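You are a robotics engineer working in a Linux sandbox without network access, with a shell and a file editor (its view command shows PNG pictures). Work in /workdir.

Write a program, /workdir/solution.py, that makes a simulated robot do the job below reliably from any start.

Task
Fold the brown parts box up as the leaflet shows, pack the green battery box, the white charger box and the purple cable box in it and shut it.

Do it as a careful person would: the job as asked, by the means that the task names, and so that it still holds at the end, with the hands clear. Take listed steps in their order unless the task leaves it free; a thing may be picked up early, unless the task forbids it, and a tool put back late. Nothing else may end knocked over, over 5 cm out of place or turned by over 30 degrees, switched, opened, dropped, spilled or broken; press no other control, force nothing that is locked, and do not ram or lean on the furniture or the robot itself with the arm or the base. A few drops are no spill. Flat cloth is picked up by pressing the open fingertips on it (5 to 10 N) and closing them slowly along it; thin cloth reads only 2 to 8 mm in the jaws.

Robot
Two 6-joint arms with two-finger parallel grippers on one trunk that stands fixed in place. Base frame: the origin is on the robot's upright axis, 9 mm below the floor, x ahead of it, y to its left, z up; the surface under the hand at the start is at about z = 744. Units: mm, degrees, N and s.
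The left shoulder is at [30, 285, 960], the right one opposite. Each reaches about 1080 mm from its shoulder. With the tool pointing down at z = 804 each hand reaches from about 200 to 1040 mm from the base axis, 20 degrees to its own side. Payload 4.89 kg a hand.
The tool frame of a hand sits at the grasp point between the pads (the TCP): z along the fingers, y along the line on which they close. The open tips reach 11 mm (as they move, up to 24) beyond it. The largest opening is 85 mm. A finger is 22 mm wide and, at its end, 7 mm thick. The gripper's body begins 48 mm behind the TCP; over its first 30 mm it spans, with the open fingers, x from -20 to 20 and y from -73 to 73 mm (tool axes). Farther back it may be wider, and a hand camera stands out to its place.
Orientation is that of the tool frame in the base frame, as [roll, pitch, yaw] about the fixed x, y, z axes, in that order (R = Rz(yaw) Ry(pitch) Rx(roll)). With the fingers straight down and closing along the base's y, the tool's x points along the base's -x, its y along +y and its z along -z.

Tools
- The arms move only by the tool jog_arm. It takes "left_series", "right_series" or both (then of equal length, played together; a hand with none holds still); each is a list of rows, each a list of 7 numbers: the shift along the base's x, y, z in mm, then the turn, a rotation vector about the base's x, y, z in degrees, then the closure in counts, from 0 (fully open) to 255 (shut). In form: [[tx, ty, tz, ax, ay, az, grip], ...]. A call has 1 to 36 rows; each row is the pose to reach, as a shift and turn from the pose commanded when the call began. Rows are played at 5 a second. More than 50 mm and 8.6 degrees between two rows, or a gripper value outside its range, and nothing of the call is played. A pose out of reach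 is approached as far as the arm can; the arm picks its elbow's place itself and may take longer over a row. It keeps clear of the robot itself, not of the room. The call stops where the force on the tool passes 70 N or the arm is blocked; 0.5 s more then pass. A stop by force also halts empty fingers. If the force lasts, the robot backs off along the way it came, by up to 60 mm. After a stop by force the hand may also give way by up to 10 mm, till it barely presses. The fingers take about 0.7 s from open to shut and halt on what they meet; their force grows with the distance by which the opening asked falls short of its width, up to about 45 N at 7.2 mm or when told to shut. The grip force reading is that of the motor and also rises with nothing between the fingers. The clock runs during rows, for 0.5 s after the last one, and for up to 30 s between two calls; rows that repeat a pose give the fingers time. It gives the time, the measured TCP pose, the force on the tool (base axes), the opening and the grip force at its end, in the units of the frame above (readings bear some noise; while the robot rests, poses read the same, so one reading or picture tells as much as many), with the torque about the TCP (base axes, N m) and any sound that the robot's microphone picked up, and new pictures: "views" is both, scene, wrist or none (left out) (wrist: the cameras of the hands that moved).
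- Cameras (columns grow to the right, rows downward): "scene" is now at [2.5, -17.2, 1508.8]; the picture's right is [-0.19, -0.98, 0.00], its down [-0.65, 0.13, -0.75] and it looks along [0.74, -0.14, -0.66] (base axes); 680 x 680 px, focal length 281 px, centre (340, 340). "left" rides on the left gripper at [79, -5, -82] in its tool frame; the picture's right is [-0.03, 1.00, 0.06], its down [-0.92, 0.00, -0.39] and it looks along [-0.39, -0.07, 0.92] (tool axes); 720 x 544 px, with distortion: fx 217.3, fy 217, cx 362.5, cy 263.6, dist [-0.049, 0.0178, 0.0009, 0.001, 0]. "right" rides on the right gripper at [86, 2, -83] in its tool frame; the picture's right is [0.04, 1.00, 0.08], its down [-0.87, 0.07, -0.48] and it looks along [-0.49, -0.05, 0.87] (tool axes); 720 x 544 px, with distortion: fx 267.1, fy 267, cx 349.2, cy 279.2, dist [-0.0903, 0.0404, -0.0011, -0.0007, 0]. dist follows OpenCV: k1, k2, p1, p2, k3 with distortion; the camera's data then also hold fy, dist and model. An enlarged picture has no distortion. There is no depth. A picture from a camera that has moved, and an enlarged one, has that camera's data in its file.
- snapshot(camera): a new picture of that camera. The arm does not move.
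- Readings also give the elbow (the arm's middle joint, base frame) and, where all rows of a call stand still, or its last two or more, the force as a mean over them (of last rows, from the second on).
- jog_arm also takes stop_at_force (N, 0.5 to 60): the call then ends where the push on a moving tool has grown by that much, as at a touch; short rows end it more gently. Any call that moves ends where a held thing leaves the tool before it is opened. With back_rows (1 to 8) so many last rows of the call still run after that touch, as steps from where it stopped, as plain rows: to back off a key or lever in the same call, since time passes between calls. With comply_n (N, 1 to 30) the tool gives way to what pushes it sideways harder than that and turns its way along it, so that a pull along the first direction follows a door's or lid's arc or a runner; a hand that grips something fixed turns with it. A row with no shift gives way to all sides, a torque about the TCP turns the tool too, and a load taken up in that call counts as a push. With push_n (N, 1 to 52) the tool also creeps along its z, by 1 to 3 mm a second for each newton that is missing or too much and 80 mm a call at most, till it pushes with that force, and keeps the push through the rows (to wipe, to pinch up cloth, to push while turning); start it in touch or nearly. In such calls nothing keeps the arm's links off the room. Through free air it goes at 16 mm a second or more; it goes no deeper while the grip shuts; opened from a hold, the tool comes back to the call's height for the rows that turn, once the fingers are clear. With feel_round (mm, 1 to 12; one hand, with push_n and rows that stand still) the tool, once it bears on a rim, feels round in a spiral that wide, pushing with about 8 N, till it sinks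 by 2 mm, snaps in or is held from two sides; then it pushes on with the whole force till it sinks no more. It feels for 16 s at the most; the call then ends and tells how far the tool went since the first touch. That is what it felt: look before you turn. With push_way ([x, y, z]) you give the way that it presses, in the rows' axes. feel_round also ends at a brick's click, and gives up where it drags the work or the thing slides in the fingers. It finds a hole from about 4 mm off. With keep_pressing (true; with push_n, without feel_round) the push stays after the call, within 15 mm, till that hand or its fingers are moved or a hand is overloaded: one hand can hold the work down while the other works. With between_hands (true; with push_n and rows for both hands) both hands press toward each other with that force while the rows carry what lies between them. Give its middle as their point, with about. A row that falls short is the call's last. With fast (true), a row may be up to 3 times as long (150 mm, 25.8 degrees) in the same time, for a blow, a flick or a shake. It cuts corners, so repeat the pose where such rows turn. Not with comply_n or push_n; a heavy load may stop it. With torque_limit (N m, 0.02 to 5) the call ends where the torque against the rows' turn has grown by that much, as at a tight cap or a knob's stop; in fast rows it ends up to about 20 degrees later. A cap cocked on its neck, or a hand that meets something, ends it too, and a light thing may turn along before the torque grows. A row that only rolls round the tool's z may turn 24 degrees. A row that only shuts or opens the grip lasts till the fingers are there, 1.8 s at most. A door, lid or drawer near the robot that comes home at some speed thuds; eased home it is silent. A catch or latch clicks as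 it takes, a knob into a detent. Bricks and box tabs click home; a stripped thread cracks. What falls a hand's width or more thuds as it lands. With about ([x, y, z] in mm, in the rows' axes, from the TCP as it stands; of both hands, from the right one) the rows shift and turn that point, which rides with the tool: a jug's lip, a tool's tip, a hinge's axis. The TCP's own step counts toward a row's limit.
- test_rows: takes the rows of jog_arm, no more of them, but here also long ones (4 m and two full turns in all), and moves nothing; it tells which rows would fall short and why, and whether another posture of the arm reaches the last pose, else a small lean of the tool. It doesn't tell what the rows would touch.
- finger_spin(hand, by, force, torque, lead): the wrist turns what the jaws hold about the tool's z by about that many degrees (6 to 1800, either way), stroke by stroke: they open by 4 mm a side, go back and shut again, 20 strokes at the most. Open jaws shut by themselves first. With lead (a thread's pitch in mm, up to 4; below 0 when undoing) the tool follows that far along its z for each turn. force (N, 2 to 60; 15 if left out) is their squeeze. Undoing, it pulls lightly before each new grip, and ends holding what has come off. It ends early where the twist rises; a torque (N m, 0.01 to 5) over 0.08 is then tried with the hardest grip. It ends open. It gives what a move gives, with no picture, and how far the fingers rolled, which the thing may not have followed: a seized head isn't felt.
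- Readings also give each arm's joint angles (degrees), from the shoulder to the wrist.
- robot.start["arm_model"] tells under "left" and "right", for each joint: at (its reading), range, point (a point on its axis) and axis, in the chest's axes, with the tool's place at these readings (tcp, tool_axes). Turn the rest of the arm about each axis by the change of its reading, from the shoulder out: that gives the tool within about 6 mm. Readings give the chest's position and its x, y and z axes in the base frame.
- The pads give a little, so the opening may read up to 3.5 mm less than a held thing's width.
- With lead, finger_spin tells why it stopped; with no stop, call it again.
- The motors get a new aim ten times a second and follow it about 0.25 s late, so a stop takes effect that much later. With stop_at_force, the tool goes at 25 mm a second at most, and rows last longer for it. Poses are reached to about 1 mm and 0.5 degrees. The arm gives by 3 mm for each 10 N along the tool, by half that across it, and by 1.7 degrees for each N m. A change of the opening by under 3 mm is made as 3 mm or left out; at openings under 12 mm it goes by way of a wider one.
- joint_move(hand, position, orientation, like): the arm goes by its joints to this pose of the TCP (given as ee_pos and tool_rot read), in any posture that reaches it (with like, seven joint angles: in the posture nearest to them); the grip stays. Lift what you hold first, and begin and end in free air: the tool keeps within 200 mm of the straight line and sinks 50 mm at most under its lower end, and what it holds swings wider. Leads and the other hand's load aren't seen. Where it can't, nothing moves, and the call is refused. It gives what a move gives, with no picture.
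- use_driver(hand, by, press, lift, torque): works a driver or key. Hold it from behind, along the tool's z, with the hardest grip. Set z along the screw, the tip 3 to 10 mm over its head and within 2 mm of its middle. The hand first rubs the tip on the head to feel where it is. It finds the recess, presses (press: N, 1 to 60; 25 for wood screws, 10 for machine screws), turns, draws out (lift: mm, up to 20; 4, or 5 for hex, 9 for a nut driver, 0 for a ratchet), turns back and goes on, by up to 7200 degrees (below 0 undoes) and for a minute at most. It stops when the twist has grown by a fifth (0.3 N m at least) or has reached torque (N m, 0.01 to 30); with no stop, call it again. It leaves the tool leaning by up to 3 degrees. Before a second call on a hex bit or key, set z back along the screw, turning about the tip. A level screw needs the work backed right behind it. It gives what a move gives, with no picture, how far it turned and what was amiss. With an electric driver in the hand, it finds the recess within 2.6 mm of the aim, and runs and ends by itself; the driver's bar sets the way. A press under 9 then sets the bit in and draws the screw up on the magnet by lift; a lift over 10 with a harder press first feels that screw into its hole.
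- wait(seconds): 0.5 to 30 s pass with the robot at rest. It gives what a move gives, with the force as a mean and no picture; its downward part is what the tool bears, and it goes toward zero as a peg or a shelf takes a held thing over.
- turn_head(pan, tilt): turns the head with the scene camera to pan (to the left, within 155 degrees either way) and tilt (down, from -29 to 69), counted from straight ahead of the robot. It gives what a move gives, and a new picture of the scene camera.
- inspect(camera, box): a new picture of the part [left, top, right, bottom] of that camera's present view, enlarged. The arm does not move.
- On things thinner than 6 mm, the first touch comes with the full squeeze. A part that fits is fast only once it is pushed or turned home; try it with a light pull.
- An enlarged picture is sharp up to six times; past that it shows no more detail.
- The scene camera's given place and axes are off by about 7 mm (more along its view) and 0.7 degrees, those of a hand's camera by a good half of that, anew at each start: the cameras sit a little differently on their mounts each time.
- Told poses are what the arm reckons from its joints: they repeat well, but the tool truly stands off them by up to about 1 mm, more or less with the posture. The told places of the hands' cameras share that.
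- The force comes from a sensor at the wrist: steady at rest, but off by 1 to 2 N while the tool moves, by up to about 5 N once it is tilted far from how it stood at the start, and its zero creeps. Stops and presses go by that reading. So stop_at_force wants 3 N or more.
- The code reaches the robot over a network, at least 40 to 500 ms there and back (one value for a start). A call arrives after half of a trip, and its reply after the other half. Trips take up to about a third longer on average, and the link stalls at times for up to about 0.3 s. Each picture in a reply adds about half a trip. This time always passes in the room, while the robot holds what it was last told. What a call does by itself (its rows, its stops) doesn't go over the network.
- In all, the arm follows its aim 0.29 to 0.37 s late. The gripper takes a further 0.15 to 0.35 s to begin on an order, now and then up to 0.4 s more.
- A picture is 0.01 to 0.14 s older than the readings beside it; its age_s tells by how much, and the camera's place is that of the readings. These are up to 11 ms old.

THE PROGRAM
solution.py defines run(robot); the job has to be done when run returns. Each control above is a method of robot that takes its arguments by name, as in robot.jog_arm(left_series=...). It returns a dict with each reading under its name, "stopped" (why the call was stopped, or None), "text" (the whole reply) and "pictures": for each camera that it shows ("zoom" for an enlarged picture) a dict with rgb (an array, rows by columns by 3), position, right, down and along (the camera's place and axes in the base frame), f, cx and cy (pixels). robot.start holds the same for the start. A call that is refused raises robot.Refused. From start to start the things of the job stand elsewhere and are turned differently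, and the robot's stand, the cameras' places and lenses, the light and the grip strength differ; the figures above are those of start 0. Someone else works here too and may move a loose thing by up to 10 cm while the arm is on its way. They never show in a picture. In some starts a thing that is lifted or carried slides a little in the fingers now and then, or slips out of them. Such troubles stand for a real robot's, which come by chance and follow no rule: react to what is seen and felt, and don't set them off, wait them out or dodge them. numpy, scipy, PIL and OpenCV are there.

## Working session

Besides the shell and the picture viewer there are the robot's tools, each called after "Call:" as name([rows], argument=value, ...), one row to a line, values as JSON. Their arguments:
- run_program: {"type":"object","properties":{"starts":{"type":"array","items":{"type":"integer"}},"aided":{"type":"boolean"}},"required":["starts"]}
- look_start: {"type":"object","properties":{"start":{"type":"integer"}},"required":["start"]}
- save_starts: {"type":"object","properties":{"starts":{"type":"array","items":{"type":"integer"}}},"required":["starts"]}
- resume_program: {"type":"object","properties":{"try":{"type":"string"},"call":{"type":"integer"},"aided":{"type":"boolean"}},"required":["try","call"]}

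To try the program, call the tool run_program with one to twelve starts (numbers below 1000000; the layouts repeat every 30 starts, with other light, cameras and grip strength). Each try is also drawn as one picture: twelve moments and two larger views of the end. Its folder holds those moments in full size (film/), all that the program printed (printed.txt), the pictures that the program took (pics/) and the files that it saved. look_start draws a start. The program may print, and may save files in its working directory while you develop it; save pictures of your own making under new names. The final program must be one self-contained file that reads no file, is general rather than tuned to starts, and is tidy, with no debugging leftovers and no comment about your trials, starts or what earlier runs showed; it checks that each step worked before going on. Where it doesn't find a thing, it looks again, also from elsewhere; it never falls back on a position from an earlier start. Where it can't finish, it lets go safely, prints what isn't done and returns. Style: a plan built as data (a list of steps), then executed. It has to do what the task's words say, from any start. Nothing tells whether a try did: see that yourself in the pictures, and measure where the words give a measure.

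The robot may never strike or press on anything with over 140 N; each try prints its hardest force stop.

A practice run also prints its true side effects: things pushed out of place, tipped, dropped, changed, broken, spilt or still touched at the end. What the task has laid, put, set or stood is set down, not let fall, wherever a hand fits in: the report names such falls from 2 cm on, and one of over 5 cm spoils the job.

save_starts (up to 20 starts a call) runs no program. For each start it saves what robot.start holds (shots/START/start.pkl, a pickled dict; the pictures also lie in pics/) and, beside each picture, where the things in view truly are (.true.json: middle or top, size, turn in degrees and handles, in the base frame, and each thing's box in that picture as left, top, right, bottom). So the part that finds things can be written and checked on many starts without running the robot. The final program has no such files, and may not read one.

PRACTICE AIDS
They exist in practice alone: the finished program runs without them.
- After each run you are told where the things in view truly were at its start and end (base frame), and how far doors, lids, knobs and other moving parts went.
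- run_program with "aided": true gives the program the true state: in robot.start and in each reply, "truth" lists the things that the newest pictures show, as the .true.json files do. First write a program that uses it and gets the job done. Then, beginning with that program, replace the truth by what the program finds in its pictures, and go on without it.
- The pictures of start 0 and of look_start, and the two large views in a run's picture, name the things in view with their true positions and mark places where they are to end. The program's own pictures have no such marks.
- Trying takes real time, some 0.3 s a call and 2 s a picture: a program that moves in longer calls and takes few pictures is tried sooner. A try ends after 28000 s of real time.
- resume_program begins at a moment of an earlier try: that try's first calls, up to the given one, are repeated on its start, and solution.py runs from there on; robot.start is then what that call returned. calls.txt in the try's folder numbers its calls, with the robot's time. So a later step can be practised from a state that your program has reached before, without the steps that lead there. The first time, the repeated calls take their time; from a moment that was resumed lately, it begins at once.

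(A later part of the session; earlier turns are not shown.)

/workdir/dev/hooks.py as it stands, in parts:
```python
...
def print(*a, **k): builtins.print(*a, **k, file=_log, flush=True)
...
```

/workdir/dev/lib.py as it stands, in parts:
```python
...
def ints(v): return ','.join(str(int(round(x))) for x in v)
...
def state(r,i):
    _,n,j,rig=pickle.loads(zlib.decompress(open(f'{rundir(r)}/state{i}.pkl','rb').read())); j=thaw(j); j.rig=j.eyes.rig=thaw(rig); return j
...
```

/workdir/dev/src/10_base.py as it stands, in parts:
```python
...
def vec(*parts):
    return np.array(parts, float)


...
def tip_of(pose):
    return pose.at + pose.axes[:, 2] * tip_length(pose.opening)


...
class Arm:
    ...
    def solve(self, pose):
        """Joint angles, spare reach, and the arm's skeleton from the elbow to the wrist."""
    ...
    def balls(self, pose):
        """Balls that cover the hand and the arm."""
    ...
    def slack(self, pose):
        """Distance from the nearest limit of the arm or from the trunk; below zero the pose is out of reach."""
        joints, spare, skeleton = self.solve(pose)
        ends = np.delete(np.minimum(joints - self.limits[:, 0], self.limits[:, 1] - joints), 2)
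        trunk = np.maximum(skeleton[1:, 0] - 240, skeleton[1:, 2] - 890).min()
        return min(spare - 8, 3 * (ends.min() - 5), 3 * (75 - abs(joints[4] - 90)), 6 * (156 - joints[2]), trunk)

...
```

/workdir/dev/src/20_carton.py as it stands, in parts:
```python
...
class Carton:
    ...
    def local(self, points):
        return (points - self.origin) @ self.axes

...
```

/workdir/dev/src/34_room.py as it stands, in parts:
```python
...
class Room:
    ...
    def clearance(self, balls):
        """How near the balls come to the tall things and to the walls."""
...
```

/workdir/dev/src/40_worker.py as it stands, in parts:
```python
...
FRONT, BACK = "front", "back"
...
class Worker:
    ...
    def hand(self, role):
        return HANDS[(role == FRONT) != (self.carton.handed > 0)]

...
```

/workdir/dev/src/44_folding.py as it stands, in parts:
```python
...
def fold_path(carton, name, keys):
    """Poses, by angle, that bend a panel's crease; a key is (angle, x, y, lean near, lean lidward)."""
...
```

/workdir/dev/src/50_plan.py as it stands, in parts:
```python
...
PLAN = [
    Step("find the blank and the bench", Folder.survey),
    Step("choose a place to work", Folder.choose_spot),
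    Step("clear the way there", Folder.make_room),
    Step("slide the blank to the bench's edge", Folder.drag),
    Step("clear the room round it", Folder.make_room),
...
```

```bash
cd /workdir; cat dev/src/32_fitting.py dev/src/30_cameras.py; cat dev/dry.py dev/hooks.py dev/logs
```

```text
# ---------------------------------------------------------------- the carton in pictures

MOUNT_PLAY = {"scene": (7, 7, 12, 0.7, 0.7, 0.7), "left": (4, 4, 7, 0.4, 0.4, 0.4), "right": (4, 4, 7, 0.4, 0.4, 0.4)}


def softened(misses, scale):
    """Misses that count less and less beyond the scale."""
    return np.sign(misses) * scale * np.sqrt(np.log1p((misses / scale) ** 2))


def edge_profiles(view, carton, reach):
    """Looks across the carton's visible edges.

    Gives their marks, lines of pixels across them, the mm from one such pixel to the next, and the tones there.
    """
    points, ahead = carton.marks()
    pixels = view.pixels(points)
    along = view.pixels(ahead) - pixels
    per_mm = view.focal[0] / np.maximum((points - view.at) @ view.axes[:, 2], 1)
    sharp = np.abs([*carton.angles.values(), 90])[MARK_CREASES] > 25
    marks = np.flatnonzero(sharp & (np.hypot(*along.T) > 0.25 * per_mm) & ~carton.hides(points, view.at))
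    pixels, along, per_mm = pixels[marks], along[marks], per_mm[marks]
    stride = np.maximum(0.5 / per_mm, 0.5)
    across = along[:, ::-1] * (1, -1) * (stride * per_mm / np.hypot(*along.T))[:, None]
    count = int(reach / np.median(stride)) + 2
    lines = pixels[:, None] + np.arange(-count, count + 1)[:, None] * across[:, None]
    tones, clear = view.sample(lines[:, :, None] + np.arange(-3, 4, 1.5)[:, None] * along[:, None, None])
    shows = clear.all((1, 2))
    return marks[shows], lines[shows], stride[shows], tones[shows].mean(2)


def edge_strength(tones):
    return np.linalg.norm((tones[:, 2:] - tones[:, :-2]) * (1, 1, 1.5), axis=-1)


def match_edges(view, carton, reach):
    """Marks of the carton, the pixels of the edges nearest to them, and the mm per pixel across those."""
    marks, lines, stride, tones = edge_profiles(view, carton, reach)
    strength, rows = edge_strength(tones), np.arange(len(marks))
    peaks = strength[:, 1:-1] * (strength[:, 1:-1] >= np.maximum(strength[:, :-2], strength[:, 2:]))
    offsets = stride[:, None] * (np.arange(peaks.shape[1]) - peaks.shape[1] // 2)
    best = np.argmax(np.sqrt(np.maximum(peaks - 0.03, 0)) * np.exp(-(offsets / reach) ** 2), axis=1)
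    before, top, after = (strength[rows, best + k] for k in range(3))
    step = lines[:, 1] - lines[:, 0]
    pixels = lines[rows, best + 2] + step * ((after - before) / (4 * top - 2 * before - 2 * after + 1e-6))[:, None]
    found = peaks[rows, best] > 0.035
    return marks[found], pixels[found], (step * (stride / np.sum(step ** 2, axis=1))[:, None])[found]


def edge_misses(views, carton, matches):
    points = carton.marks()[0]
    return np.concatenate([np.sum((view.pixels(points[marks]) - pixels) * across, axis=1)
                           for view, (marks, pixels, across) in zip(views, matches)])


def support(views, carton):
    """The visible marks, and for each from -1 to 1 how clearly an edge of card shows there."""
    marks, scores = [], []
    for view in views:
        shown, _, _, tones = edge_profiles(view, carton, 1.5)
        on_card = tones[..., WARM].max(1) > 0.7 * view.card_warmth
        marks.append(shown)
        scores.append(2 * on_card * np.clip(edge_strength(tones).max(1) / 0.06 - 0.4, 0, 1) - 1)
    return np.concatenate(marks), np.concatenate(scores)


def agreement(views, carton):
    """The share of the carton's visible edges that show where they should."""
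    scores = support(views, carton)[1]
    return np.sum(scores > 0) / max(len(scores), 80)


def calibrate(views, blank, felt=False):
    """Fits the flat blank's place and the cameras' mounting errors to all views at once."""
    play = np.concatenate([(50, 50, 0.1 if felt else 12, 10), *MOUNT_PLAY.values()])

    def apply(values):
        mounts = dict(zip(MOUNT_PLAY, values[4:].reshape(-1, 6)))
        for view in views:
            view.mounted(mounts[view.camera])
        return blank.changed(shift=values[:3], spin=values[3]), mounts

    def misses(values):
        return np.append(0.3 * softened(edge_misses(views, apply(values)[0], matches), reach / 5), values / play)

    values = np.zeros(len(play))
    for reach in (30, 20, 12, 7, 4):
        matches = [match_edges(view, apply(values)[0], reach) for view in views]
        values = optimize.least_squares(misses, values, method="lm", x_scale=play, ftol=1e-3).x
    return apply(values)


def refine(views, carton, names, reaches):
    """Fits the carton's place, and the angles of these panels, to the edges near by."""
    play = vec(15, 15, 5, *[8] * len(names))

    def apply(values):
        angles = {name: carton.angles[name] + more for name, more in zip(names, values[3:])}
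        return carton.changed(angles, (*values[:2], 0), values[2])

    def misses(values):
        return np.append(0.5 * softened(edge_misses(views, apply(values), matches), reach / 4), values / play)

    values = np.zeros(len(play))
    for reach in reaches:
        matches = [match_edges(view, apply(values), reach) for view in views]
        values = optimize.least_squares(misses, values, method="lm", x_scale=play, ftol=1e-3).x
    return apply(values)


def scan(views, carton, name):
    """Tries all angles of one crease and keeps the one that the views bear out best."""
    def score(angle):
        return support(views, carton.changed({name: angle}))[1].sum() - abs(angle - carton.angles[name]) / 25

    angles = np.arange(0, 45, 1.0) if name == "floor" else np.arange(-4, 112, 1 if name in ("lid", "back wall") else 2)
    return carton.changed({name: max(angles, key=score)})


def seek(view, carton):
    """The place, up to 14 cm off, at which no edge of the carton stands out from the card in a view."""
    card = opened(view.tones[..., WARM] > 0.8 * view.card_warmth, 3)
    outside = cv2.distanceTransform(np.uint8(~card), cv2.DIST_L2, 3).clip(0, np.where(view.clear > 0.5, 25, 4))
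    shifts = np.array([(x, y, 0) for x in range(-140, 141, 7) for y in range(-140, 141, 7)])
    found = []
    for spin in range(-36, 37, 3):
        pixels = view.pixels(carton.changed(spin=spin).marks()[0][::3] + shifts[:, None])
        cost = ndimage.map_coordinates(outside, pixels.T[::-1], order=0, cval=6).mean(0)
        found.append((cost.min(), spin, cost.argmin()))
    _, spin, index = min(found)
    return carton.changed(shift=shifts[index], spin=spin)


def track(views, carton, loose):
    """The carton as the views show it; the angles of the loose panels may be far from those expected."""
    def fit(guess):
        guess = refine(views, guess, [], (14, 8, 5))
        for name in loose:
            guess = scan(views, guess, name)
        bent = [name for name, angle in guess.angles.items() if abs(angle) > 4]
        return refine(views, guess, bent, (8, 5, 3))

    fits = [fit(carton)]
    if agreement(views, fits[0]) < 0.75:
        fits += [fit(fits[0]), fit(seek(views[0], carton))]
    return max(fits, key=lambda found: support(views, found)[1].sum())


# ---------------------------------------------------------------- cameras

WARM, GREEN, LIGHT = range(3)


class View:
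    """One picture, as tones, with its camera's place; the pixels that show the robot are marked."""

    def __init__(self, picture, camera, rig):
        self.camera, self.card_warmth = camera, -np.inf
        self.told_at = vec(*picture["position"])
        self.told_axes = np.column_stack([picture[key] for key in ("right", "down", "along")])
        self.focal = vec(picture["f"], picture.get("fy", picture["f"]))
        self.centre = vec(picture["cx"], picture["cy"])
        self.lens = vec(*picture.get("dist", [0] * 5))
        self.mounted(np.zeros(6))
        red, green, blue = np.moveaxis(np.log(cv2.GaussianBlur(np.float32(picture["rgb"]), (0, 0), 0.9) + 4), 2, 0)
        self.tones = np.dstack([red - blue, green - (red + blue) / 2, (red + green + blue) / 3])
        rows, columns = red.shape
        rays = self.rays(np.dstack(np.meshgrid(np.arange(2, columns, 4), np.arange(2, rows, 4))))
        balls = np.vstack([rig.arms[hand].balls(rig.pose(hand)) for hand in HANDS]) - (*self.at, 0)
        touch = np.sum(balls[:, :3] ** 2, axis=1) - balls[:, 3] ** 2
        outside = touch > 25 ** 2
        clear = (rays @ balls[outside, :3].T < np.sqrt(touch[outside])).all(-1)
        self.clear = cv2.resize(cv2.erode(np.float32(clear), None), (columns, rows))

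    def mounted(self, error):
        """Allows for the shift and the turn by which the camera sits off its told place."""
        self.at = self.told_at + self.told_axes @ error[:3]
        self.axes = self.told_axes @ turn(error[3:], norm(error[3:]))

    def rays(self, pixels):
        flat = (np.reshape(pixels, (-1, 1, 2)) - self.centre) / self.focal
        flat = cv2.undistortPoints(flat, np.eye(3), self.lens).reshape(np.shape(pixels))
        rays = flat @ self.axes[:, :2].T + self.axes[:, 2]
        return rays / np.linalg.norm(rays, axis=-1, keepdims=True)

    def pixels(self, points):
        seen = (points - self.at) @ self.axes
        x, y = np.moveaxis(seen[..., :2] / np.maximum(seen[..., 2:], 1), -1, 0)
        k1, k2, p1, p2, k3 = self.lens
        r2 = np.minimum(x * x + y * y, 4)
        bulge = 1 + r2 * (k1 + r2 * (k2 + r2 * k3)) + 2 * (p1 * np.clip(y, -2, 2) + p2 * np.clip(x, -2, 2))
        return np.stack([x * bulge + p2 * r2, y * bulge + p1 * r2], -1) * self.focal + self.centre

    def sample(self, pixels):
        """Tones at these pixels, and whether each lies in the picture and clear of the robot."""
        grid = np.float32(np.clip(pixels, -99, 9999)).reshape(len(pixels), -1, 2)
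        tones, clear = (cv2.remap(image, grid, None, cv2.INTER_LINEAR) for image in (self.tones, self.clear))
        return tones.reshape(*pixels.shape[:-1], 3), clear.reshape(pixels.shape[:-1]) > 0.99

    def tones_at(self, points):
        return self.sample(self.pixels(points))


class Eyes:
    """Takes views, allowing for what is known of the cameras' mounting errors."""

    def __init__(self, robot, rig):
        self.robot, self.rig = robot, rig
        self.mounts = {camera: np.zeros(6) for camera in robot.start["pictures"]}
        self.first = {camera: View(picture, camera, rig) for camera, picture in robot.start["pictures"].items()}

    def view(self, camera, picture):
        view = View(picture, camera, self.rig)
        view.mounted(self.mounts[camera])
        return view

    def whole(self, camera):
        return self.view(camera, self.robot.snapshot(camera=camera)["pictures"][camera])

    def zoom(self, point, half):
        """An enlarged view from the head of what lies within half of a point."""
        view = self.first["scene"]
        size = half * view.focal[0] / ((point - view.at) @ view.axes[:, 2])
        middle = np.clip(view.pixels(point), size, len(view.clear) - size)
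        box = [int(edge) for edge in (*(middle - size), *(middle + size))]
        return self.view("scene", self.robot.inspect(camera="scene", box=box)["pictures"]["zoom"])

    def turn_head(self, pan):
        self.first["scene"] = self.view("scene", self.robot.turn_head(pan=pan, tilt=45)["pictures"]["scene"])


CELL = 4.0
MAP_CORNER = vec(100, -1200)
MAP_SHAPE = (330, 600)


def map_points(height):
    """Middles of the cells of a level map of the robot's surroundings."""
    return np.dstack([np.moveaxis(np.indices(MAP_SHAPE), 0, 2) * CELL + MAP_CORNER, np.full(MAP_SHAPE, height)])


def covered(outlines, corner=MAP_CORNER, shape=MAP_SHAPE):
    """The cells under these outlines."""
    cells = np.zeros(shape, np.uint8)
    for outline in outlines:
        cv2.fillConvexPoly(cells, np.int32((outline[:, :2] - corner)[:, ::-1] / CELL * 16), 1, shift=4)
    return cells > 0


def distance_from(cells):
    return cv2.distanceTransform(np.uint8(~cells), cv2.DIST_L2, 5) * CELL


def opened(cells, size):
    return cv2.morphologyEx(np.uint8(cells), cv2.MORPH_OPEN, np.ones((size, size), np.uint8)) > 0


def closed(cells, size):
    return ~opened(~cells, size)


def spot_blank(views, height):
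    """The flat blank, found as a shape that is warmer in colour than what lies round it."""
    total, count = np.zeros(MAP_SHAPE), np.zeros(MAP_SHAPE)
    for view in views:
        tones, clear = view.tones_at(map_points(height))
        if clear.sum() > 5000:
            cool, warm = np.percentile(tones[clear, WARM], (8, 98))
            total += clear * np.clip((tones[..., WARM] - cool) / (warm - cool), 0, 1) ** 2
            count += clear
    warmth = np.float32((total + 0.01) / (count + 0.04))
    found = []
    for bearing in range(0, 360, 3):
        blank = Carton((0, 0, height), bearing, 1)
        inside = covered(map(blank.outline, PANELS), -94 * CELL, (189, 189))
        ring = ~inside & (distance_from(inside) < 28)
        rim = inside & (distance_from(~inside) < 28)
        pattern = 0.5 * (inside / inside.sum() + rim / rim.sum()) - ring / ring.sum()
        _, score, _, cell = cv2.minMaxLoc(cv2.filter2D(warmth, -1, np.float32(pattern)))
        found.append((score, bearing, cell))
    score, bearing, cell = max(found)
    return Carton((*(MAP_CORNER + vec(*cell[::-1]) * CELL), height), bearing, 1), score
"""dry.py S...: kinematic dry run of the plan on surveyed starts (no vision after the survey)"""
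exec(open('/workdir/dev/lib.py').read())
def ints(v): return ','.join(str(int(round(x))) for x in v)
def boxes(o):
    B=[]; h=o/2; d=24-tip_length(o)
    def add(x0,x1,y0,y1,b0,b1,both=False):
        for s in ((1,-1) if both else (1,)): B.append(((x0+x1)/2,s*(y0+y1)/2,-(b0+b1)/2,(x1-x0)/2,(y1-y0)/2,(b1-b0)/2))
    add(-11,11,h,h+7,0,38,1); add(-7.5,7.5,h,h+12.5,7,45,1)
    for b in np.arange(43,91,6): add(-14-4*(b>55),14+4*(b>55),h*max(0,1-(b-43)/30),np.interp(b+3,(48,91),(h+27,61+h*.28)),b-d*(b-43)/48,b+6-d*(b-37)/48,1)
    add(-20,20,-63,63,91-d,105-d); add(-20,20,-45,45,105-d,125-d); add(-38,38,-40,40,125-d,270-d); add(-54,-30,-20,20,107-d,144-d); add(67,97,-15,15,105-d,140-d); add(20,70,-6,6,120-d,135-d)
    return np.array(B)
def dist(pose,P):
    B=boxes(pose.opening); q=(P-tip_of(pose))@pose.axes; e=np.abs(q[:,None]-B[:,:3])-B[:,3:]
    return (np.linalg.norm(np.maximum(e,0),axis=2)+np.minimum(e.max(2),0)).min(0)
REP={}; J=[None]; CLOCK=[0]; TRAVEL=[0]
def note(k,v,info=''):
    if v<REP.get(k,(1e9,))[0]: REP[k]=(v,info)
def play(rig,paths,step=45.,**o):
    j=J[0]; rows={h:rig.rows(h,p,step) for h,p in paths.items()}; CLOCK[0]+=max(map(len,rows.values()))*.2+.8; M=j.carton.marks()[0]
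    for h,R in rows.items():
        role='F' if h==j.hand(FRONT) else 'B'; oh=HANDS[h=='left']; other=rig.arms[oh].balls(rig.aim[oh])
        for p in R:
            at=ints(j.carton.local(tip_of(p))); b=rig.arms[h].balls(p)
            note(role+' slack',rig.arms[h].slack(p),at+'|'+ints(rig.arms[h].solve(p)[0])); note(role+' room',j.room.clearance(b),at)
            if len(rows)==1: note('hands',(np.linalg.norm(b[:,None,:3]-other[:,:3],axis=2)-b[:,None,3]-other[:,3]).min(),at)
            if TRAVEL[0] and p is not R[0]: note(role+' travel',dist(p,M).min()+3,at)
        rig.aim[h]=R[-1]
    return False
Rig.play=play; Rig.settle=lambda s,h:None; Rig.pose=lambda s,h,old=Rig.pose:s.aim[h] if J[0] else old(s,h)
Rig.opening=lambda s,h,old=Rig.opening:s.aim[h].opening+3 if J[0] else old(s,h)
def trav(j,h,g,old=Worker.travel): TRAVEL[0]=1; old(j,h,g); TRAVEL[0]=0
Worker.travel=trav; Worker.look=lambda j,*a:None
def bear(j,h,p,f):
    j.rig.move(h,[p]); j.rig.clicks=2
    if f==7 and h==j.hand(BACK): j.carton=j.spot.changed()
    return Z*0
Folder.bear_down=bear; Packer.search=lambda j,*n:j.park(FRONT,BACK)
for s in map(int,sys.argv[2:]):
    J[0]=None; j=staged(s); c=j.carton; j.room.from_tall[:]=500
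    J[0]=j; j.see_item=lambda n,*a:j.items[n]; j.eyes.whole=lambda h:None; j.room.balanced=lambda v:v; CLOCK[0]=0; print('\n',s,end='')
    for i,step in list(enumerate(PLAN))[1:]:
        if step.skill.__name__ in os.environ.get('SKIP',''): continue
        if i==1: j.overlook(c.point(0,70,0),180); j.overlook(c.point(0,70,0),0)
        t0=time.time(); j.rig.clicks=2
        try: carry_out(j,step)
        except Trouble as t: print(f' [{i}] TROUBLE',str(t)[:30],end='')
        if i==1: print('  spot',ints(j.spot.origin[:2]),''.join(n[0] for n in j.lying_in(j.work_area(j.spot))),end='')
        bad='; '.join(f'{k} {v:.0f}'+f'@{i}'*('V' in os.environ) for k,(v,i) in REP.items() if v<float(sys.argv[1])); REP.clear()
        if bad: print(f' [{i}]',bad,end='')

# ======================= DEV HOOKS
import builtins, pickle, base64, traceback, time, zlib, sys
np.set_printoptions(precision=1, suppress=True, linewidth=220)
_log = open('log.txt', 'w')
def print(*a, **k): builtins.print(*a, **k, file=_log, flush=True)
KNOWN = set('stopped text time pictures truth arm_model taken'.split() + ['chest position', 'chest axes', 'head pan, tilt'] + [h + '_' + k for h in HANDS for k in ('ee_pos', 'tool_rot', 'ft_force', 'ft_torque', 'grip_width', 'finger_force', 'joint angles', 'elbow')])
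def ints(v): return ','.join(str(int(round(x))) for x in v)
def truth_of(r): return {x['name'].replace('brown parts box ', ''): x for x in r.get('truth', [])}
class Counting:
    def __init__(s, r, n): s._r = r; s.n = n; s.start = r.start; s.Refused = r.Refused; s.T = truth_of(r.start); s.shots = []
    def __getattr__(s, k):
        f = getattr(s._r, k)
        def call(**kw):
            s.n += 1; r = f(**kw); s.T.update(truth_of(r))
            for cam, p in r.get('pictures', {}).items(): s.shots.append((s.n, cam, {a: b for a, b in p.items() if a != 'rgb'}))
            for key in r:
                if key not in KNOWN and 'joints allow' not in key and 'mean force' not in key and 'times; it' not in key and 'so far' not in key and 'stopped in row' not in key: print('   NOTE', s.n, key[:60], str(r[key])[:70])
            if r.get('stopped') and ('stop_at_force' not in kw or kw['stop_at_force'] > 10): print('   STOP', s.n, r['stopped'][:80])
            return r
        return call
def dev_name(job, k):
    a, b = ('near', 'far') if job.carton.handed > 0 else ('far', 'near')
    return k.replace('right', a).replace('left', b).replace('lid wing', 'wing').replace('lid flap', 'flap')
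def short(n): return ''.join(w[0] + 'g' * (w == 'wing') for w in n.split()) if ' ' in n else n
def true_carton(job):
    T = job.rig.robot.T; b = T.get('brown parts box')
    if not b: return None
    c = job.carton.changed(); c.bearing = b['yaw'] + 90; c.angles['floor'] = b['tilt'] if b['tilt'] > 3 else 0
    c.origin[:2] = (vec(*b['centre']) - c.way(0, 79.7 * (1 - cos(b['tilt'])), 0))[:2]
    for k, v in T.items():
        if 'now' in v and dev_name(job, k) in PANELS: c.angles[dev_name(job, k)] = v['now']
    return c
SHOWN = {}
def freeze(o):
    if isinstance(o, tuple) and hasattr(o, '_fields'): return ('__nt', type(o).__name__, [freeze(v) for v in o])
    if isinstance(o, dict): return {k: freeze(v) for k, v in o.items() if k != 'pictures'}
    if isinstance(o, list): return [freeze(v) for v in o]
    if type(o).__name__ in globals() and hasattr(o, '__dict__'): return ('__ob', type(o).__name__, freeze({k: (v[:, :1] if k == 'clear' else np.float16(np.round(np.minimum(v, 300) / 2) * 2) if k == 'from_tall' else v) for k, v in o.__dict__.items() if k not in ('robot', 'rig', 'tones')}))
    return o
def thaw(o):
    if isinstance(o, tuple) and len(o) == 3 and isinstance(o[0], str) and o[0] == '__nt': return globals()[o[1]](*[thaw(v) for v in o[2]])
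    if isinstance(o, tuple) and len(o) == 3 and isinstance(o[0], str) and o[0] == '__ob':
        c = globals()[o[1]]; x = c.__new__(c); x.__dict__.update(thaw(o[2])); return x
    if isinstance(o, dict): return {k: thaw(v) for k, v in o.items()}
    if isinstance(o, list): return [thaw(v) for v in o]
    if isinstance(o, np.ndarray) and o.dtype == np.float16: return np.float32(o)
    return o
JOB = [None]
def hook(owner, name):
    def deco(f):
        old = owner[name] if isinstance(owner, dict) else getattr(owner, name); new = lambda *a, **k: f(old, *a, **k)
        owner.__setitem__(name, new) if isinstance(owner, dict) else setattr(owner, name, new)
    return deco
@hook(globals(), 'track')
def _(old, views, carton, loose):
    job = JOB[0]; R = job.rig.robot; t0 = time.process_time(); c = old(views, carton, loose); t = true_carton(job)
    pickle.dump(freeze(dict(shots=R.shots[-len(views):], reply=job.rig.reply, prior=carton, loose=loose, got=c, true=t)), open(f'look{R.n:03d}.pkl', 'wb'))
    ref = t or c; parts = []
    for n in PANELS:
        bad = t and abs(c.angles[n] - t.angles[n]) > (5 if n not in ('wall top', 'inner wall') and t.angles[n] > -3 else 15)
        if abs(ref.angles[n] - SHOWN.get(n, 0)) > 2.5 or (bad and abs(c.angles[n] - SHOWN.get(n + '!', 1e3)) > 4):
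            parts.append(f'{short(n)}={ref.angles[n]:.0f}' + (f'!{c.angles[n]:.0f}' if bad else '')); SHOWN[n] = ref.angles[n]; SHOWN[n + '!'] = c.angles[n]
    err = [*t.local(c.origin)[:2], wrap(c.bearing - t.bearing)] if t else [0, 0, 0]; moved = [*carton.local(c.origin)[:2], wrap(c.bearing - carton.bearing)]; ag = agreement(views, c)
    if parts or np.abs(err).max() > 2.5 or np.abs(moved).max() > 2.5 or ag < .7:
        print(f'  look {R.n} a{ag * 100:.0f}', *(['mv', ints(moved)] if np.abs(moved).max() > 2.5 else []), *(['err', ints(err)] if np.abs(err).max() > 1.5 else []), *parts)
    return t if TRUTH and t else c
@hook(Worker, 'see_item')
def _(old, job, name, views, near=None):
    was = job.items.get(name); it = old(job, name, views, near); R = job.rig.robot; b = R.T.get(name)
    pickle.dump(freeze(dict(shots=R.shots[-len(views):], reply=job.rig.reply, carton=job.carton, items=job.items, near=near, name=name, got=it, true=b)), open(f'item{R.n:03d}{name[0]}.pkl', 'wb'))
    if it is None: print('  item', R.n, name[:6], 'NONE')
    elif b:
        k = int(b['size'][1] > b['size'][0]); e = [*(it.at - b['centre'])[:2], wrap(it.bearing - b['yaw'] - 90 * k, 90), *(it.size[:2] - sorted(b['size'][:2])[::-1])]
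        if np.abs(e).max() > (3 if near is not None else 6): print('  item', R.n, name[:6], 'err', ints(e))
    if it is not None and was is not None and norm(was.at - it.at) > 12: print('  item', R.n, name[:6], 'moved', ints((it.at - was.at)[:2]))
    return it
@hook(Packer, 'pick')
def _(old, job, name, grasp):
    old(job, name, grasp); h = grasp.hand
    print('  pick', job.rig.robot.n, name[:6], *grasp, f"w{width_in(grasp, job.items[name]):.1f} ask{job.rig.aim[h].opening:.1f} got{job.rig.opening(h):.1f} {job.rig.reply[h + '_finger_force']}N")
@hook(Packer, 'slide')
def _(old, job, name): print('  slide', job.rig.robot.n, name[:6]); return old(job, name)
@hook(Folder, 'gently')
def _(old, job, hand, *a):
    try: old(job, hand, *a)
    finally:
        if DEVMARKS:
            job.eyes.zoom(job.carton.point(0, 70, 30), 260); t = true_carton(job)
            print('  mark', job.rig.robot.n, 'F', ints(job.rig.force(hand) @ job.carton.axes), t and ints(job.carton.local(t.origin)[:2]), *(f'{short(n)}={t.angles[n]:.0f}' for n in PANELS if t and abs(t.angles[n] - SHOWN.get(n, 0)) > 5))
class Stop(Exception): pass
FULL = list(PLAN)
@hook(globals(), 'carry_out')
def _(old, job, step):
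    JOB[0] = job; i = next(k for k, s in enumerate(FULL) if s is step); R = job.rig.robot
    old(job, step); more = ''
    if i == 0: more = f"top {job.room.top:.1f}/{R.T.get('brown parts box', {}).get('foot_top_z', [0])[0]} edge {ints(job.room.point(0, job.room.local(vec(0, 0, 0))[1])[:2])} walls {len(job.room.walls)} handed {job.carton.handed}"
    if i == 1: more = f'spot {ints(job.spot.origin[:2])} {job.spot.bearing:.0f} from {ints(job.carton.origin[:2])} {job.carton.bearing:.0f} aside {[n[:5] for n in job.lying_in(job.work_area(job.spot))]}'
    print(f"[{i} {step.skill.__name__} {R.n} t{job.rig.reply['time']:.0f}]", more)
    open(f'state{i}.pkl', 'wb').write(zlib.compress(pickle.dumps((i + 1, R.n, freeze(job), freeze(job.rig)))))
    if i == STOP: raise Stop()
@hook(globals(), 'run')
def _(old, robot):
    R = Counting(robot, 0)
    if STATE:
        first, R.n, job, rig = pickle.loads(zlib.decompress(base64.b64decode(STATE))); job = thaw(job); job.rig = job.eyes.rig = thaw(rig); job.rig.robot = job.eyes.robot = R
        SHOWN.update(job.carton.angles); del PLAN[:first]; Folder.__init__ = lambda s, r: s.__dict__.update(job.__dict__)
    try: old(R)
    except Stop: pass
    except Exception: print(traceback.format_exc()[-900:])
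#!/usr/bin/env python3
"""logs RUN [all]: what is unusual in the logs of all starts of a run"""
import sys,glob,re
USUAL={'fs':[12,77,73,90],'ns':[77,73,90],'nfe':[73,90,84,95],'ffe':[72,90,84,95],'wt':[57,48,80,89],'iw':[92,97],'fw':[46,89],'nbe':[90,83],'fbe':[90,83],'bw':[28,25,88],'floor':[25,0],'fwg':[50,90],'flap':[50,87],'nwg':[91,83],'lid':[93]}
for d in sorted(glob.glob(f'/workdir/runs/{sys.argv[1]}*')):
    out=[]; step=''
    for l in open(d+'/log.txt'):
        l=' '.join(l.split()); m=re.match(r'\[(\d+) \w+ (\d+) t\d+\] ?(.*)',l)
        if m:
            step=f'[{m[1]}#{m[2]}] '
            if m[1]=='1': out.append(m[3])
            continue
        if len(sys.argv)<3:
            if l.startswith('look'):
                l=re.sub(r' (\w+)=(-?\d+)(?![\d!])',lambda k:'' if any(abs(int(k[2])-u)<5 for u in USUAL.get(k[1],[])) else k[0],l)
                l=re.sub(r' mv (\S+)',lambda k:'' if max(abs(int(x)) for x in k[1].split(','))<10 else k[0],l)
                if len(l.split())==3 and int(l.split()[2][1:])>=65: continue
            if l.endswith('click, click') or ('left the tool' in l and step.startswith('[11#')): continue
            if l.startswith('pick'): l=' '.join(l.split()[1:7]+l.split()[8:])
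        out.append(step+l[:150]); step=''
    print('==',d.split('/')[-1],'|'.join(out))
```

```bash
cd /workdir; ls runs | tail -12; dev/logs 029 | cut -c1-1500; ls runs/029_start53 | head -30 | tr '\n' ' '; cat dev/lib.py
```

```text
026_start7
027_start1
027_start20
028_start1
028_start20
029_start37
029_start42
029_start47
029_start53
029_start55
029_start57
029_start58
== 029_start37 spot 665,81 -86 from 778,-71 261 aside ['green']|[1#13] item 19 green NONE|item 19 white moved 8,-11|item 24 white moved -8,11|31 green right 0 12 w54.1 got54.0 17.2N|[3#58] item 64 white moved 7,-10|[11#156] look 185 a94 wt=75|[16#226] look 238 a98 mv 10,-2,3|look 244 a97 fwg=95|[19#261] look 275 a95 wt=73 iw=105|[20#275] look 278 a95 wt=67 iw=110|283 green right 0 12 w53.4 got53.6 18.6N|[21#293] 305 white right 90 -12 w56.0 got54.8 19.8N|[22#316] look 320 a94 wt=62 iw=115|325 purple left 0 0 w35.3 got35.2 8.1N|[23#335] look 357 a93 mv 1,-11,0 fw=97|[24#357] The carton is folded, packed and shut.
== 029_start42 spot 636,93 -92 from 712,-355 211 aside []|[2#19] look 37 a88 mv -18,-7,-4|[11#150] look 180 a94 iw=86|[15#212] look 221 a80 fw=108|fold the back wall up: the front wall stands at 108 degrees|[16#244] look 262 a96 fwg=97|[20#293] 302 green right 180 0 w50.8 got50.3 20.3N|look 307 a88 wt=95 iw=84 fwg=97|[21#313] 323 white left 90 0 w56.4 got55.8 11.3N|[22#333] 343 purple right 0 0 w35.4 got34.7 12.3N|[23#354] look 376 a93 fw=97|[24#376] The carton is folded, packed and shut.
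== 029_start47 spot 656,12 -90 from 819,32 259 aside []|[4#57] look 73 a79 fs=4|break the far side's crease: the far side stands at 4 degrees|[7#117] look 133 a62|[8#133] look 140 a63|[11#172] look 202 a85 wt=75 iw=102|[16#243] look 255 a94 wt=74|[19#278] look 283 a90 iw=105|look 292 a90 iw=108|[20#292] 300 green left 0 0 w52.1 got53.3 18.6N|look 304 a92 iw=104|[21#310] 320 white right 90 0 w58.3 got55.5 7.7N|look 324 a94 iw=107 fwg=96|[22#330] look 334 a90 wt=72 iw=111|340 purple right 0 0 w38.0 got36.0 10.7N|[23#350] look 354 a95 wt=68 iw=115|look 372 a95 wt=64 iw=119|[24#372] The carton is folded, packed and shut.
== 029_start53 spot 628,51 -84 from 756,81 286 aside ['green']|[1#13] slide 19 green|item 28 green moved 68,58|[15#220] look 229 a83 wt=74 iw=103|[16#229] look 241 a97 iw=109|[17#247] STOP 250 stopped in row 10 (right hand): the force on the tool changed by as much as was|fold the flap: the card jams|look 259 a92 iw=106|STOP 269 stopped in row 10 (right hand): the force on the tool changed by as much as was|fold the flap: the card jams|look 278 a91 iw=103 fwg=98|STOP 288 stopped in row 10 (right hand): the force on the tool changed by as much as was|fold the flap: the card jams|look 297 a90 flap=-4|Not done: fold the flap; fold the near wing; stand the carton on the bench; pack the green battery box; pack the white charger box; pack the purple ca
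== 029_start55 spot 676,200 -95 from 807,-208 253 aside ['purpl', 'white']|[1#13] item 19 green NONE|32 white right 180 0 w45.3 got44.4 11.9N|item 46 purple NONE|item 51 green NONE|item 51 purple moved -30,62|item 51 white moved -5,13|57 purple left 180 0 w41.3 got40.1 8.8N|[2#69] look 86 a96 mv -26,28,-2|[3#101] item 107 green NONE|[16#278] look 296 a98 fwg=95|[19#313] look 318 a93 iw=103|[20#327] 335 green right 0 0 w47.0 got46.8 5.4N|look 340 a89 wt=94 fwg=96|[21#346] 356 white right 0 0 w45.6 got44.4 11.1N|look 361 a91 wt=97|[22#367] 377 purple left 0 -12 w41.1 got40.1 9.1N|[24#409] The carton is folded, packed and shut.
== 029_start57 spot 734,-6 -95 from 811,-117 284 aside ['green', 'purpl']|[1#13] 24 green right 0 0 w49.3 got49.6 18.0N|slide 36 purple|item 45 purple moved -21,37|54 purple left 180 0 w38.4 got37.7 16.2N|[16#265] look 277 a95 mv 10,-2,3 fwg=44|[20#314] 322 green right 0 0 w49.2 got49.6 18.2N|[21#332] look 336 a94 wt=75 iw=102|342 white right 0 0 w48.0 got47.3 19.6N|[22#352] look 356 a93 iw=103|361 purple left 0 0 w37.7 got37.7 7.0N|[23#371] look 375 a89 wt=69 iw=106|look 393 a93 mv 1,-14,0 fw=98 iw=108|[24#393] The carton is folded, packed and shut.
== 029_start58 spot 625,45 -87 from 759,48 269 aside ['green']|[1#13] 24 green left 0 0 w50.9 got51.2 19.6N|[17#239] NOTE 242 the right forearm leant on something, up to 33 N|STOP 242 stopped in row 9 (right hand): the arm was blocked (hand on something outside);|fold the flap: a move of the right hand fell short: stopped in row 9 (right hand): the arm was blocked (hand on something outside); the commanded pose|NOTE 243 the right forearm leant on something, up to 46 N|STOP 243 stopped in row 3 (right hand): the arm was blocked (forearm on something outside|fold the flap: a move of the right hand fell short: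 stopped in row 3 (right hand): the arm was blocked (forearm on something outside); the commanded p|NOTE 246 the right forearm leant on something, up to 22 N|STOP 246 stopped in row 9 (right hand): the arm was blocked (forearm on something outside|fold the flap: a move of the right hand fell short: stopped in row 9 (right hand): the arm was blocked (forearm on something outside); the commanded p|NOTE 247 the right forearm leant on something, up to 49 N|STOP 247 stopped in row 3 (right hand): the arm was blocked; the commanded pose is now th|fold the flap: a move of the right hand fell short: stopped in row 3 (right hand): the arm was blocked; the commanded pose is now the measured one|NOTE 250 the right forearm leant on something, up to 37 N|STOP 250 stopped in row 9 (right hand): the arm was blocked (hand on something outside);|fold the flap: a move of the right hand fell 
calls.txt film film.png item007g.pkl item007p.pkl item007w.pkl item010g.pkl item010p.pkl item010w.pkl item019g.pkl item019p.pkl item019w.pkl item028g.pkl item028p.pkl item028w.pkl item067g.pkl item067p.pkl item067w.pkl log.txt look013.pkl look031.pkl look036.pkl look046.pkl look051.pkl look061.pkl look071.pkl look083.pkl look087.pkl look097.pkl look104.pkl import glob,pickle,json,time,sys
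for f in sorted(glob.glob('/workdir/dev/src/*.py')): exec(compile(open(f).read(),f,'exec'),globals())
np.set_printoptions(precision=1,suppress=True,linewidth=200)
class FakeRobot:
    Refused=KeyError
    def __init__(s,start): s.start=start
def shot(s):
    st=pickle.load(open(f'/workdir/shots/{s}/start.pkl','rb')); T={}
    for f in glob.glob(f'/workdir/shots/{s}/pics/*.true.json'): T.update({t['name']:t for t in json.load(open(f))['things']})
    return Rig(FakeRobot(st)),st,T
def show(ims,cols,w=None):
    ims=[np.uint8(np.clip(i*255. if i.dtype!=np.uint8 else i,0,255)) for i in ims]; ims=[np.dstack([i]*3) if i.ndim==2 else i for i in ims]
    w=w or ims[0].shape[1]; h=int(ims[0].shape[0]*w/ims[0].shape[1]); ims=[cv2.resize(i,(w,h),interpolation=cv2.INTER_AREA) for i in ims]
    ims+=[ims[0]*0]*(-len(ims)%cols); cv2.imwrite('/workdir/dev/v.png',np.vstack([np.hstack(ims[i:i+cols]) for i in range(0,len(ims),cols)])[...,::-1])
def survey_data(s):
    rig,st,T=shot(s); D=pickle.load(open(f'/workdir/runs/026_start{s}/data.pkl','rb')); out=[]
    for d in D:
        if d[0]=='touch': touch=d[1]; continue
        rig.reply=d[3]; v=View(d[2],d[1],rig); v.tag=d[0]; v.rgb=d[2]['rgb']; out.append(v); T.update(d[4])
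    return rig,out,T,touch
SURVEYS=(1,4,7,10,17,20,25)
import os
def calibrated(s):
    rig,V,T,touch=survey_data(s); f=f'/tmp/cal{s}.pkl'
    if not os.path.exists(f):
        c,_=spot_blank(V[:3],740); c.origin[2]=touch-2; c,m=calibrate([v for v in V if v.tag in('look','zoom')],c,True); pickle.dump((c.origin,c.bearing,m),open(f,'wb'))
    o,b,m=pickle.load(open(f,'rb'))
    for v in V: v.mounted(m[v.camera])
    return rig,V,T,Carton(o,b,1 if sin(b)<0 else -1)
def overlay(v,c,rgb=None):
    im=np.uint8(255*((v.rgb if rgb is None else rgb)/255)**.75); p=c.marks()[0]
    for q in v.pixels(p[~c.hides(p,v.at)]): cv2.circle(im,tuple(np.int32(np.clip(q,-99,9999)*8)),10,(255,0,0),-1,cv2.LINE_AA,3)
    return im
def start_balls(rig): return np.vstack([rig.arms[h].balls(rig.aim[h]) for h in HANDS])
def item_err(it,b):
    if it is None: return 'NONE'
    k=int(b['size'][1]>b['size'][0]); return ','.join(f'{x:.0f}' for x in [*(it.at-b['centre'])[:2],wrap(it.bearing-b['yaw']-90*k,180),*(it.size[:2]-sorted(b['size'][:2])[::-1])])
def ints(v): return ','.join(str(int(round(x))) for x in v)
def staged(s):
    """Folder for a saved start, from its first pictures and the true places"""
    rig,st,T=shot(s); j=Folder(FakeRobot(st)); b=T['brown parts box']; V=list(j.eyes.first.values()); f=f'/tmp/mounts{s}.pkl'
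    c=Carton((*b['centre'][:2],b['foot_top_z'][0]),b['yaw']+90,1)
    j.room=Room(V,j.eyes.first['scene'],c); c.handed=1 if heading(c.bearing)@j.room.leftward<0 else -1; j.carton=c
    for n in USUAL_SIZES:
        if n in T:
            t=T[n]; k=int(t['size'][1]>t['size'][0]); j.items[n]=Item(vec(*t['centre'][:2],c.origin[2]),t['yaw']+90*k,vec(*sorted(t['size'][:2])[::-1],t['size'][2]))
    return j
import zlib
_h=open('/workdir/dev/hooks.py').read(); exec(_h[_h.index('def thaw'):_h.index('JOB = [')]); exec(_h[_h.index('def short'):_h.index('def true_carton')])
def rundir(r): return sorted(glob.glob(f'/workdir/runs/{r}')+glob.glob(f'/workdir/runs/{r}_*'))[0]
def state(r,i):
    _,n,j,rig=pickle.loads(zlib.decompress(open(f'{rundir(r)}/state{i}.pkl','rb').read())); j=thaw(j); j.rig=j.eyes.rig=thaw(rig); return j
def dumped(r,f,j):
    """a look/item dump with its views"""
    d=thaw(pickle.load(open(f'{rundir(r)}/{f}.pkl','rb'))); j.rig.reply=d['reply']; V=[]
    for n,cam,p in d['shots']:
        p['rgb']=cv2.imread(picfile(r,n))[...,::-1]; v=j.room.balanced(j.eyes.view('scene' if cam=='zoom' else cam,p)); v.rgb=p['rgb']; V.append(v)
    return d,V
def picfile(r,n):
    calls=[int(l.split()[0]) for l in open(rundir(r)+'/calls.txt') if l.split()[-1] in('inspect','snapshot','turn_head')]
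    files=sorted(glob.glob(rundir(r)+'/pics/*.png'),key=lambda f:int(f.split('/')[-1].split('_')[0]))
    return files[calls.index(n)-len(calls)]
```

```bash
cd /workdir; ls runs/029_start53/film runs/029_start53/pics | tail -22 | tr '\n' ' '; sed -n 245,256p runs/029_start53/calls.txt; cat > /tmp/a.py <<'E'
exec(open('/workdir/dev/lib.py').read())
for r in ('029_start53','029_start58','029_start42','029_start47','029_start37','029_start57','028_start20'):
    j=state(r,17); c=j.carton; room=j.room; h=j.hand(BACK); arm=j.rig.arms[h]
    print(r,h,'carton',ints(c.origin),round(c.bearing-j.spot.bearing,1),'depth/along',ints(room.local(c.origin)),'ends',room.ends,'walls',room.walls,'robot',ints(room.local(vec(0,0,0))))
    path=fold_path(c,'flap',PLAN[18].options['keys'])
    for a in (0,10,20,30,50,100):
        p=path[min(path,key=lambda k:abs(k-a))]; b=arm.balls(p); d,al=room.local(b[:,:3]); k=np.argmin(al-b[:,3]+1000*(d<-400))
        print('   ',a,'tip',ints(c.local(tip_of(p))),'clear %.0f slack %.0f'%(room.clearance(b),arm.slack(p)),'skeleton',[ints([*(np.array(room.local(s))-(0,room.ends[0])),s[2]]) for s in arm.solve(p)[2]])
E
python3 /tmp/a.py
```

```text
305_left.json 305_left.png 306_right.json 306_right.png 320_zoom.json 320_zoom.png 321_left.json 321_left.png 322_right.json 322_right.png 324_zoom.json 324_zoom.png 325_left.json 325_left.png 326_right.json 326_right.png 340_zoom.json 340_zoom.png 341_left.json 341_left.png 342_right.json 342_right.png 245 467.8 s inspect
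246 468.2 s snapshot
247 468.5 s snapshot
248 472.9 s jog_arm
249 474.4 s jog_arm
250 477.3 s jog_arm
251 478.8 s jog_arm
252 480.5 s jog_arm
253 482.2 s jog_arm
254 483.4 s wait
255 487.1 s jog_arm
256 489.6 s jog_arm
029_start53 right carton 624,50,737 3.6 depth/along 51,94 ends [-586.   612.3] walls [(-1, np.float64(-601.0070256405247))] robot -574,114
    0 tip 78,312,-28 clear 6 slack 96 skeleton ['-249,182,1232', '-293,195,843', '-255,323,843', '-178,301,903']
    10 tip 77,316,-22 clear -2 slack 97 skeleton ['-260,179,1243', '-293,189,852', '-252,317,852', '-174,292,911']
    20 tip 77,319,-14 clear -7 slack 99 skeleton ['-271,178,1254', '-291,185,863', '-249,312,863', '-170,286,919']
    30 tip 76,321,-7 clear -8 slack 101 skeleton ['-283,179,1266', '-290,181,874', '-246,308,874', '-166,280,928']
    50 tip 70,316,12 clear -3 slack 134 skeleton ['-341,197,1315', '-247,163,936', '-201,289,936', '-112,257,967']
    100 tip 45,286,33 clear 38 slack 146 skeleton ['-355,225,1328', '-140,172,1005', '-108,302,1005', '-11,278,1008']
029_start58 right carton 628,44,730 2.4 depth/along 58,76 ends [-602.8  598.9] walls [(-1, np.float64(-617.8432461775392))] robot -572,65
    0 tip 78,312,-28 clear 7 slack 73 skeleton ['-203,173,1217', '-284,190,834', '-255,321,834', '-179,305,896']
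    10 tip 77,316,-22 clear 1 slack 73 skeleton ['-213,168,1228', '-284,185,843', '-252,315,843', '-175,296,904']
    20 tip 77,319,-14 clear -3 slack 74 skeleton ['-225,165,1241', '-283,180,853', '-249,310,853', '-171,290,912']
    30 tip 76,321,-7 clear -7 slack 75 skeleton ['-237,164,1253', '-282,176,864', '-247,306,864', '-168,284,921']
    50 tip 70,316,12 clear -10 slack 116 skeleton ['-305,177,1312', '-242,158,925', '-203,286,925', '-114,260,960']
    100 tip 45,286,33 clear 18 slack 146 skeleton ['-332,205,1332', '-136,167,995', '-110,298,995', '-12,279,1001']
029_start42 right carton 634,94,728 3.1 depth/along 52,334 ends [-661.8  536.1] walls [(-1, np.float64(-676.8495129860487))] robot -577,214
    0 tip 78,312,-28 clear 230 slack 72 skeleton ['-157,486,1210', '-243,479,827', '-254,613,827', '-180,619,894']
    10 tip 77,316,-22 clear 230 slack 75 skeleton ['-164,477,1220', '-244,473,836', '-251,606,836', '-176,611,902']
    20 tip 77,319,-14 clear 230 slack 76 skeleton ['-173,470,1231', '-244,467,846', '-248,601,846', '-172,604,911']
    30 tip 76,321,-7 clear 230 slack 77 skeleton ['-183,464,1243', '-243,463,856', '-246,597,856', '-168,598,919']
    50 tip 70,316,12 clear 235 slack 108 skeleton ['-251,447,1304', '-210,445,914', '-204,579,914', '-114,574,958']
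    100 tip 45,286,33 clear 238 slack 150 skeleton ['-293,460,1331', '-111,461,984', '-112,595,984', '-13,595,999']
029_start47 right carton 649,12,733 2.8 depth/along 48,120 ends [-604.5  596.2] walls [(-1, np.float64(-619.4699292889557))] robot -601,103
    0 tip 78,312,-28 clear 51 slack 66 skeleton ['-209,216,1220', '-291,234,837', '-263,365,837', '-186,349,899']
    10 tip 77,316,-22 clear 45 slack 66 skeleton ['-219,211,1231', '-291,229,846', '-260,359,846', '-182,340,907']
    20 tip 77,319,-14 clear 38 slack 67 skeleton ['-231,209,1244', '-290,224,857', '-257,354,857', '-178,334,916']
    30 tip 76,321,-7 clear 31 slack 68 skeleton ['-244,208,1256', '-289,220,867', '-254,350,867', '-175,328,924']
    50 tip 70,316,12 clear 27 slack 108 skeleton ['-313,221,1315', '-248,202,929', '-210,331,929', '-120,304,963']
    100 tip 45,286,33 clear 63 slack 146 skeleton ['-340,250,1335', '-143,211,998', '-117,343,998', '-19,324,1004']
029_start37 right carton 660,75,743 2.5 depth/along 49,36 ends [-684.4  515.5] walls [(-1, np.float64(-699.3617578351091))] robot -614,5
    0 tip 78,312,-28 clear 37 slack 123 skeleton ['-263,221,1236', '-282,224,845', '-263,356,845', '-187,346,909']
    10 tip 77,316,-22 clear 30 slack 124 skeleton ['-272,216,1246', '-282,218,854', '-261,350,854', '-184,337,916']
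    20 tip 77,319,-14 clear 26 slack 125 skeleton ['-283,213,1256', '-281,213,864', '-258,344,864', '-180,331,925']
    30 tip 76,321,-7 clear 24 slack 126 skeleton ['-293,211,1266', '-280,209,874', '-255,340,874', '-176,325,934']
    50 tip 70,316,12 clear 21 slack 142 skeleton ['-349,214,1311', '-241,190,935', '-212,321,935', '-122,301,973']
    100 tip 45,286,33 clear 48 slack 147 skeleton ['-365,235,1323', '-138,202,1005', '-119,334,1005', '-21,320,1014']
029_start57 right carton 728,-6,736 3.1 depth/along 50,184 ends [-570.5  625.6] walls [(-1, np.float64(-585.5322125012677))] robot -677,128
    0 tip 78,312,-28 clear 67 slack 124 skeleton ['-254,250,1229', '-273,252,838', '-259,385,838', '-183,377,902']
    10 tip 77,316,-22 clear 60 slack 124 skeleton ['-263,245,1238', '-273,246,847', '-256,379,847', '-179,369,910']
    20 tip 77,319,-14 clear 55 slack 124 skeleton ['-273,241,1249', '-272,241,857', '-253,373,857', '-175,362,918']
    30 tip 76,321,-7 clear 52 slack 125 skeleton ['-283,239,1259', '-271,237,867', '-250,369,867', '-171,357,927']
    50 tip 70,316,12 clear 50 slack 143 skeleton ['-337,239,1305', '-233,219,927', '-207,350,927', '-117,333,966']
    100 tip 45,286,33 clear 72 slack 147 skeleton ['-354,259,1318', '-130,232,998', '-115,365,998', '-16,353,1007']
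028_start20 right carton 640,32,734 3.0 depth/along 53,126 ends [-600.5  603.5] walls [(-1, np.float64(-615.5135073399055))] robot -587,93
    0 tip 78,312,-28 clear 47 slack 67 skeleton ['-195,216,1219', '-279,231,837', '-256,363,837', '-180,349,900']
    10 tip 77,316,-22 clear 41 slack 67 skeleton ['-205,210,1230', '-279,225,846', '-253,356,846', '-176,341,907']
    20 tip 77,319,-14 clear 37 slack 68 skeleton ['-217,207,1243', '-279,220,856', '-250,351,856', '-172,334,916']
    30 tip 76,321,-7 clear 33 slack 69 skeleton ['-229,205,1255', '-277,217,867', '-247,347,867', '-168,329,925']
    50 tip 70,316,12 clear 28 slack 109 skeleton ['-300,215,1314', '-238,199,928', '-204,328,928', '-114,305,964']
    100 tip 45,286,33 clear 54 slack 146 skeleton ['-329,241,1335', '-133,209,997', '-111,342,997', '-13,326,1005']
```

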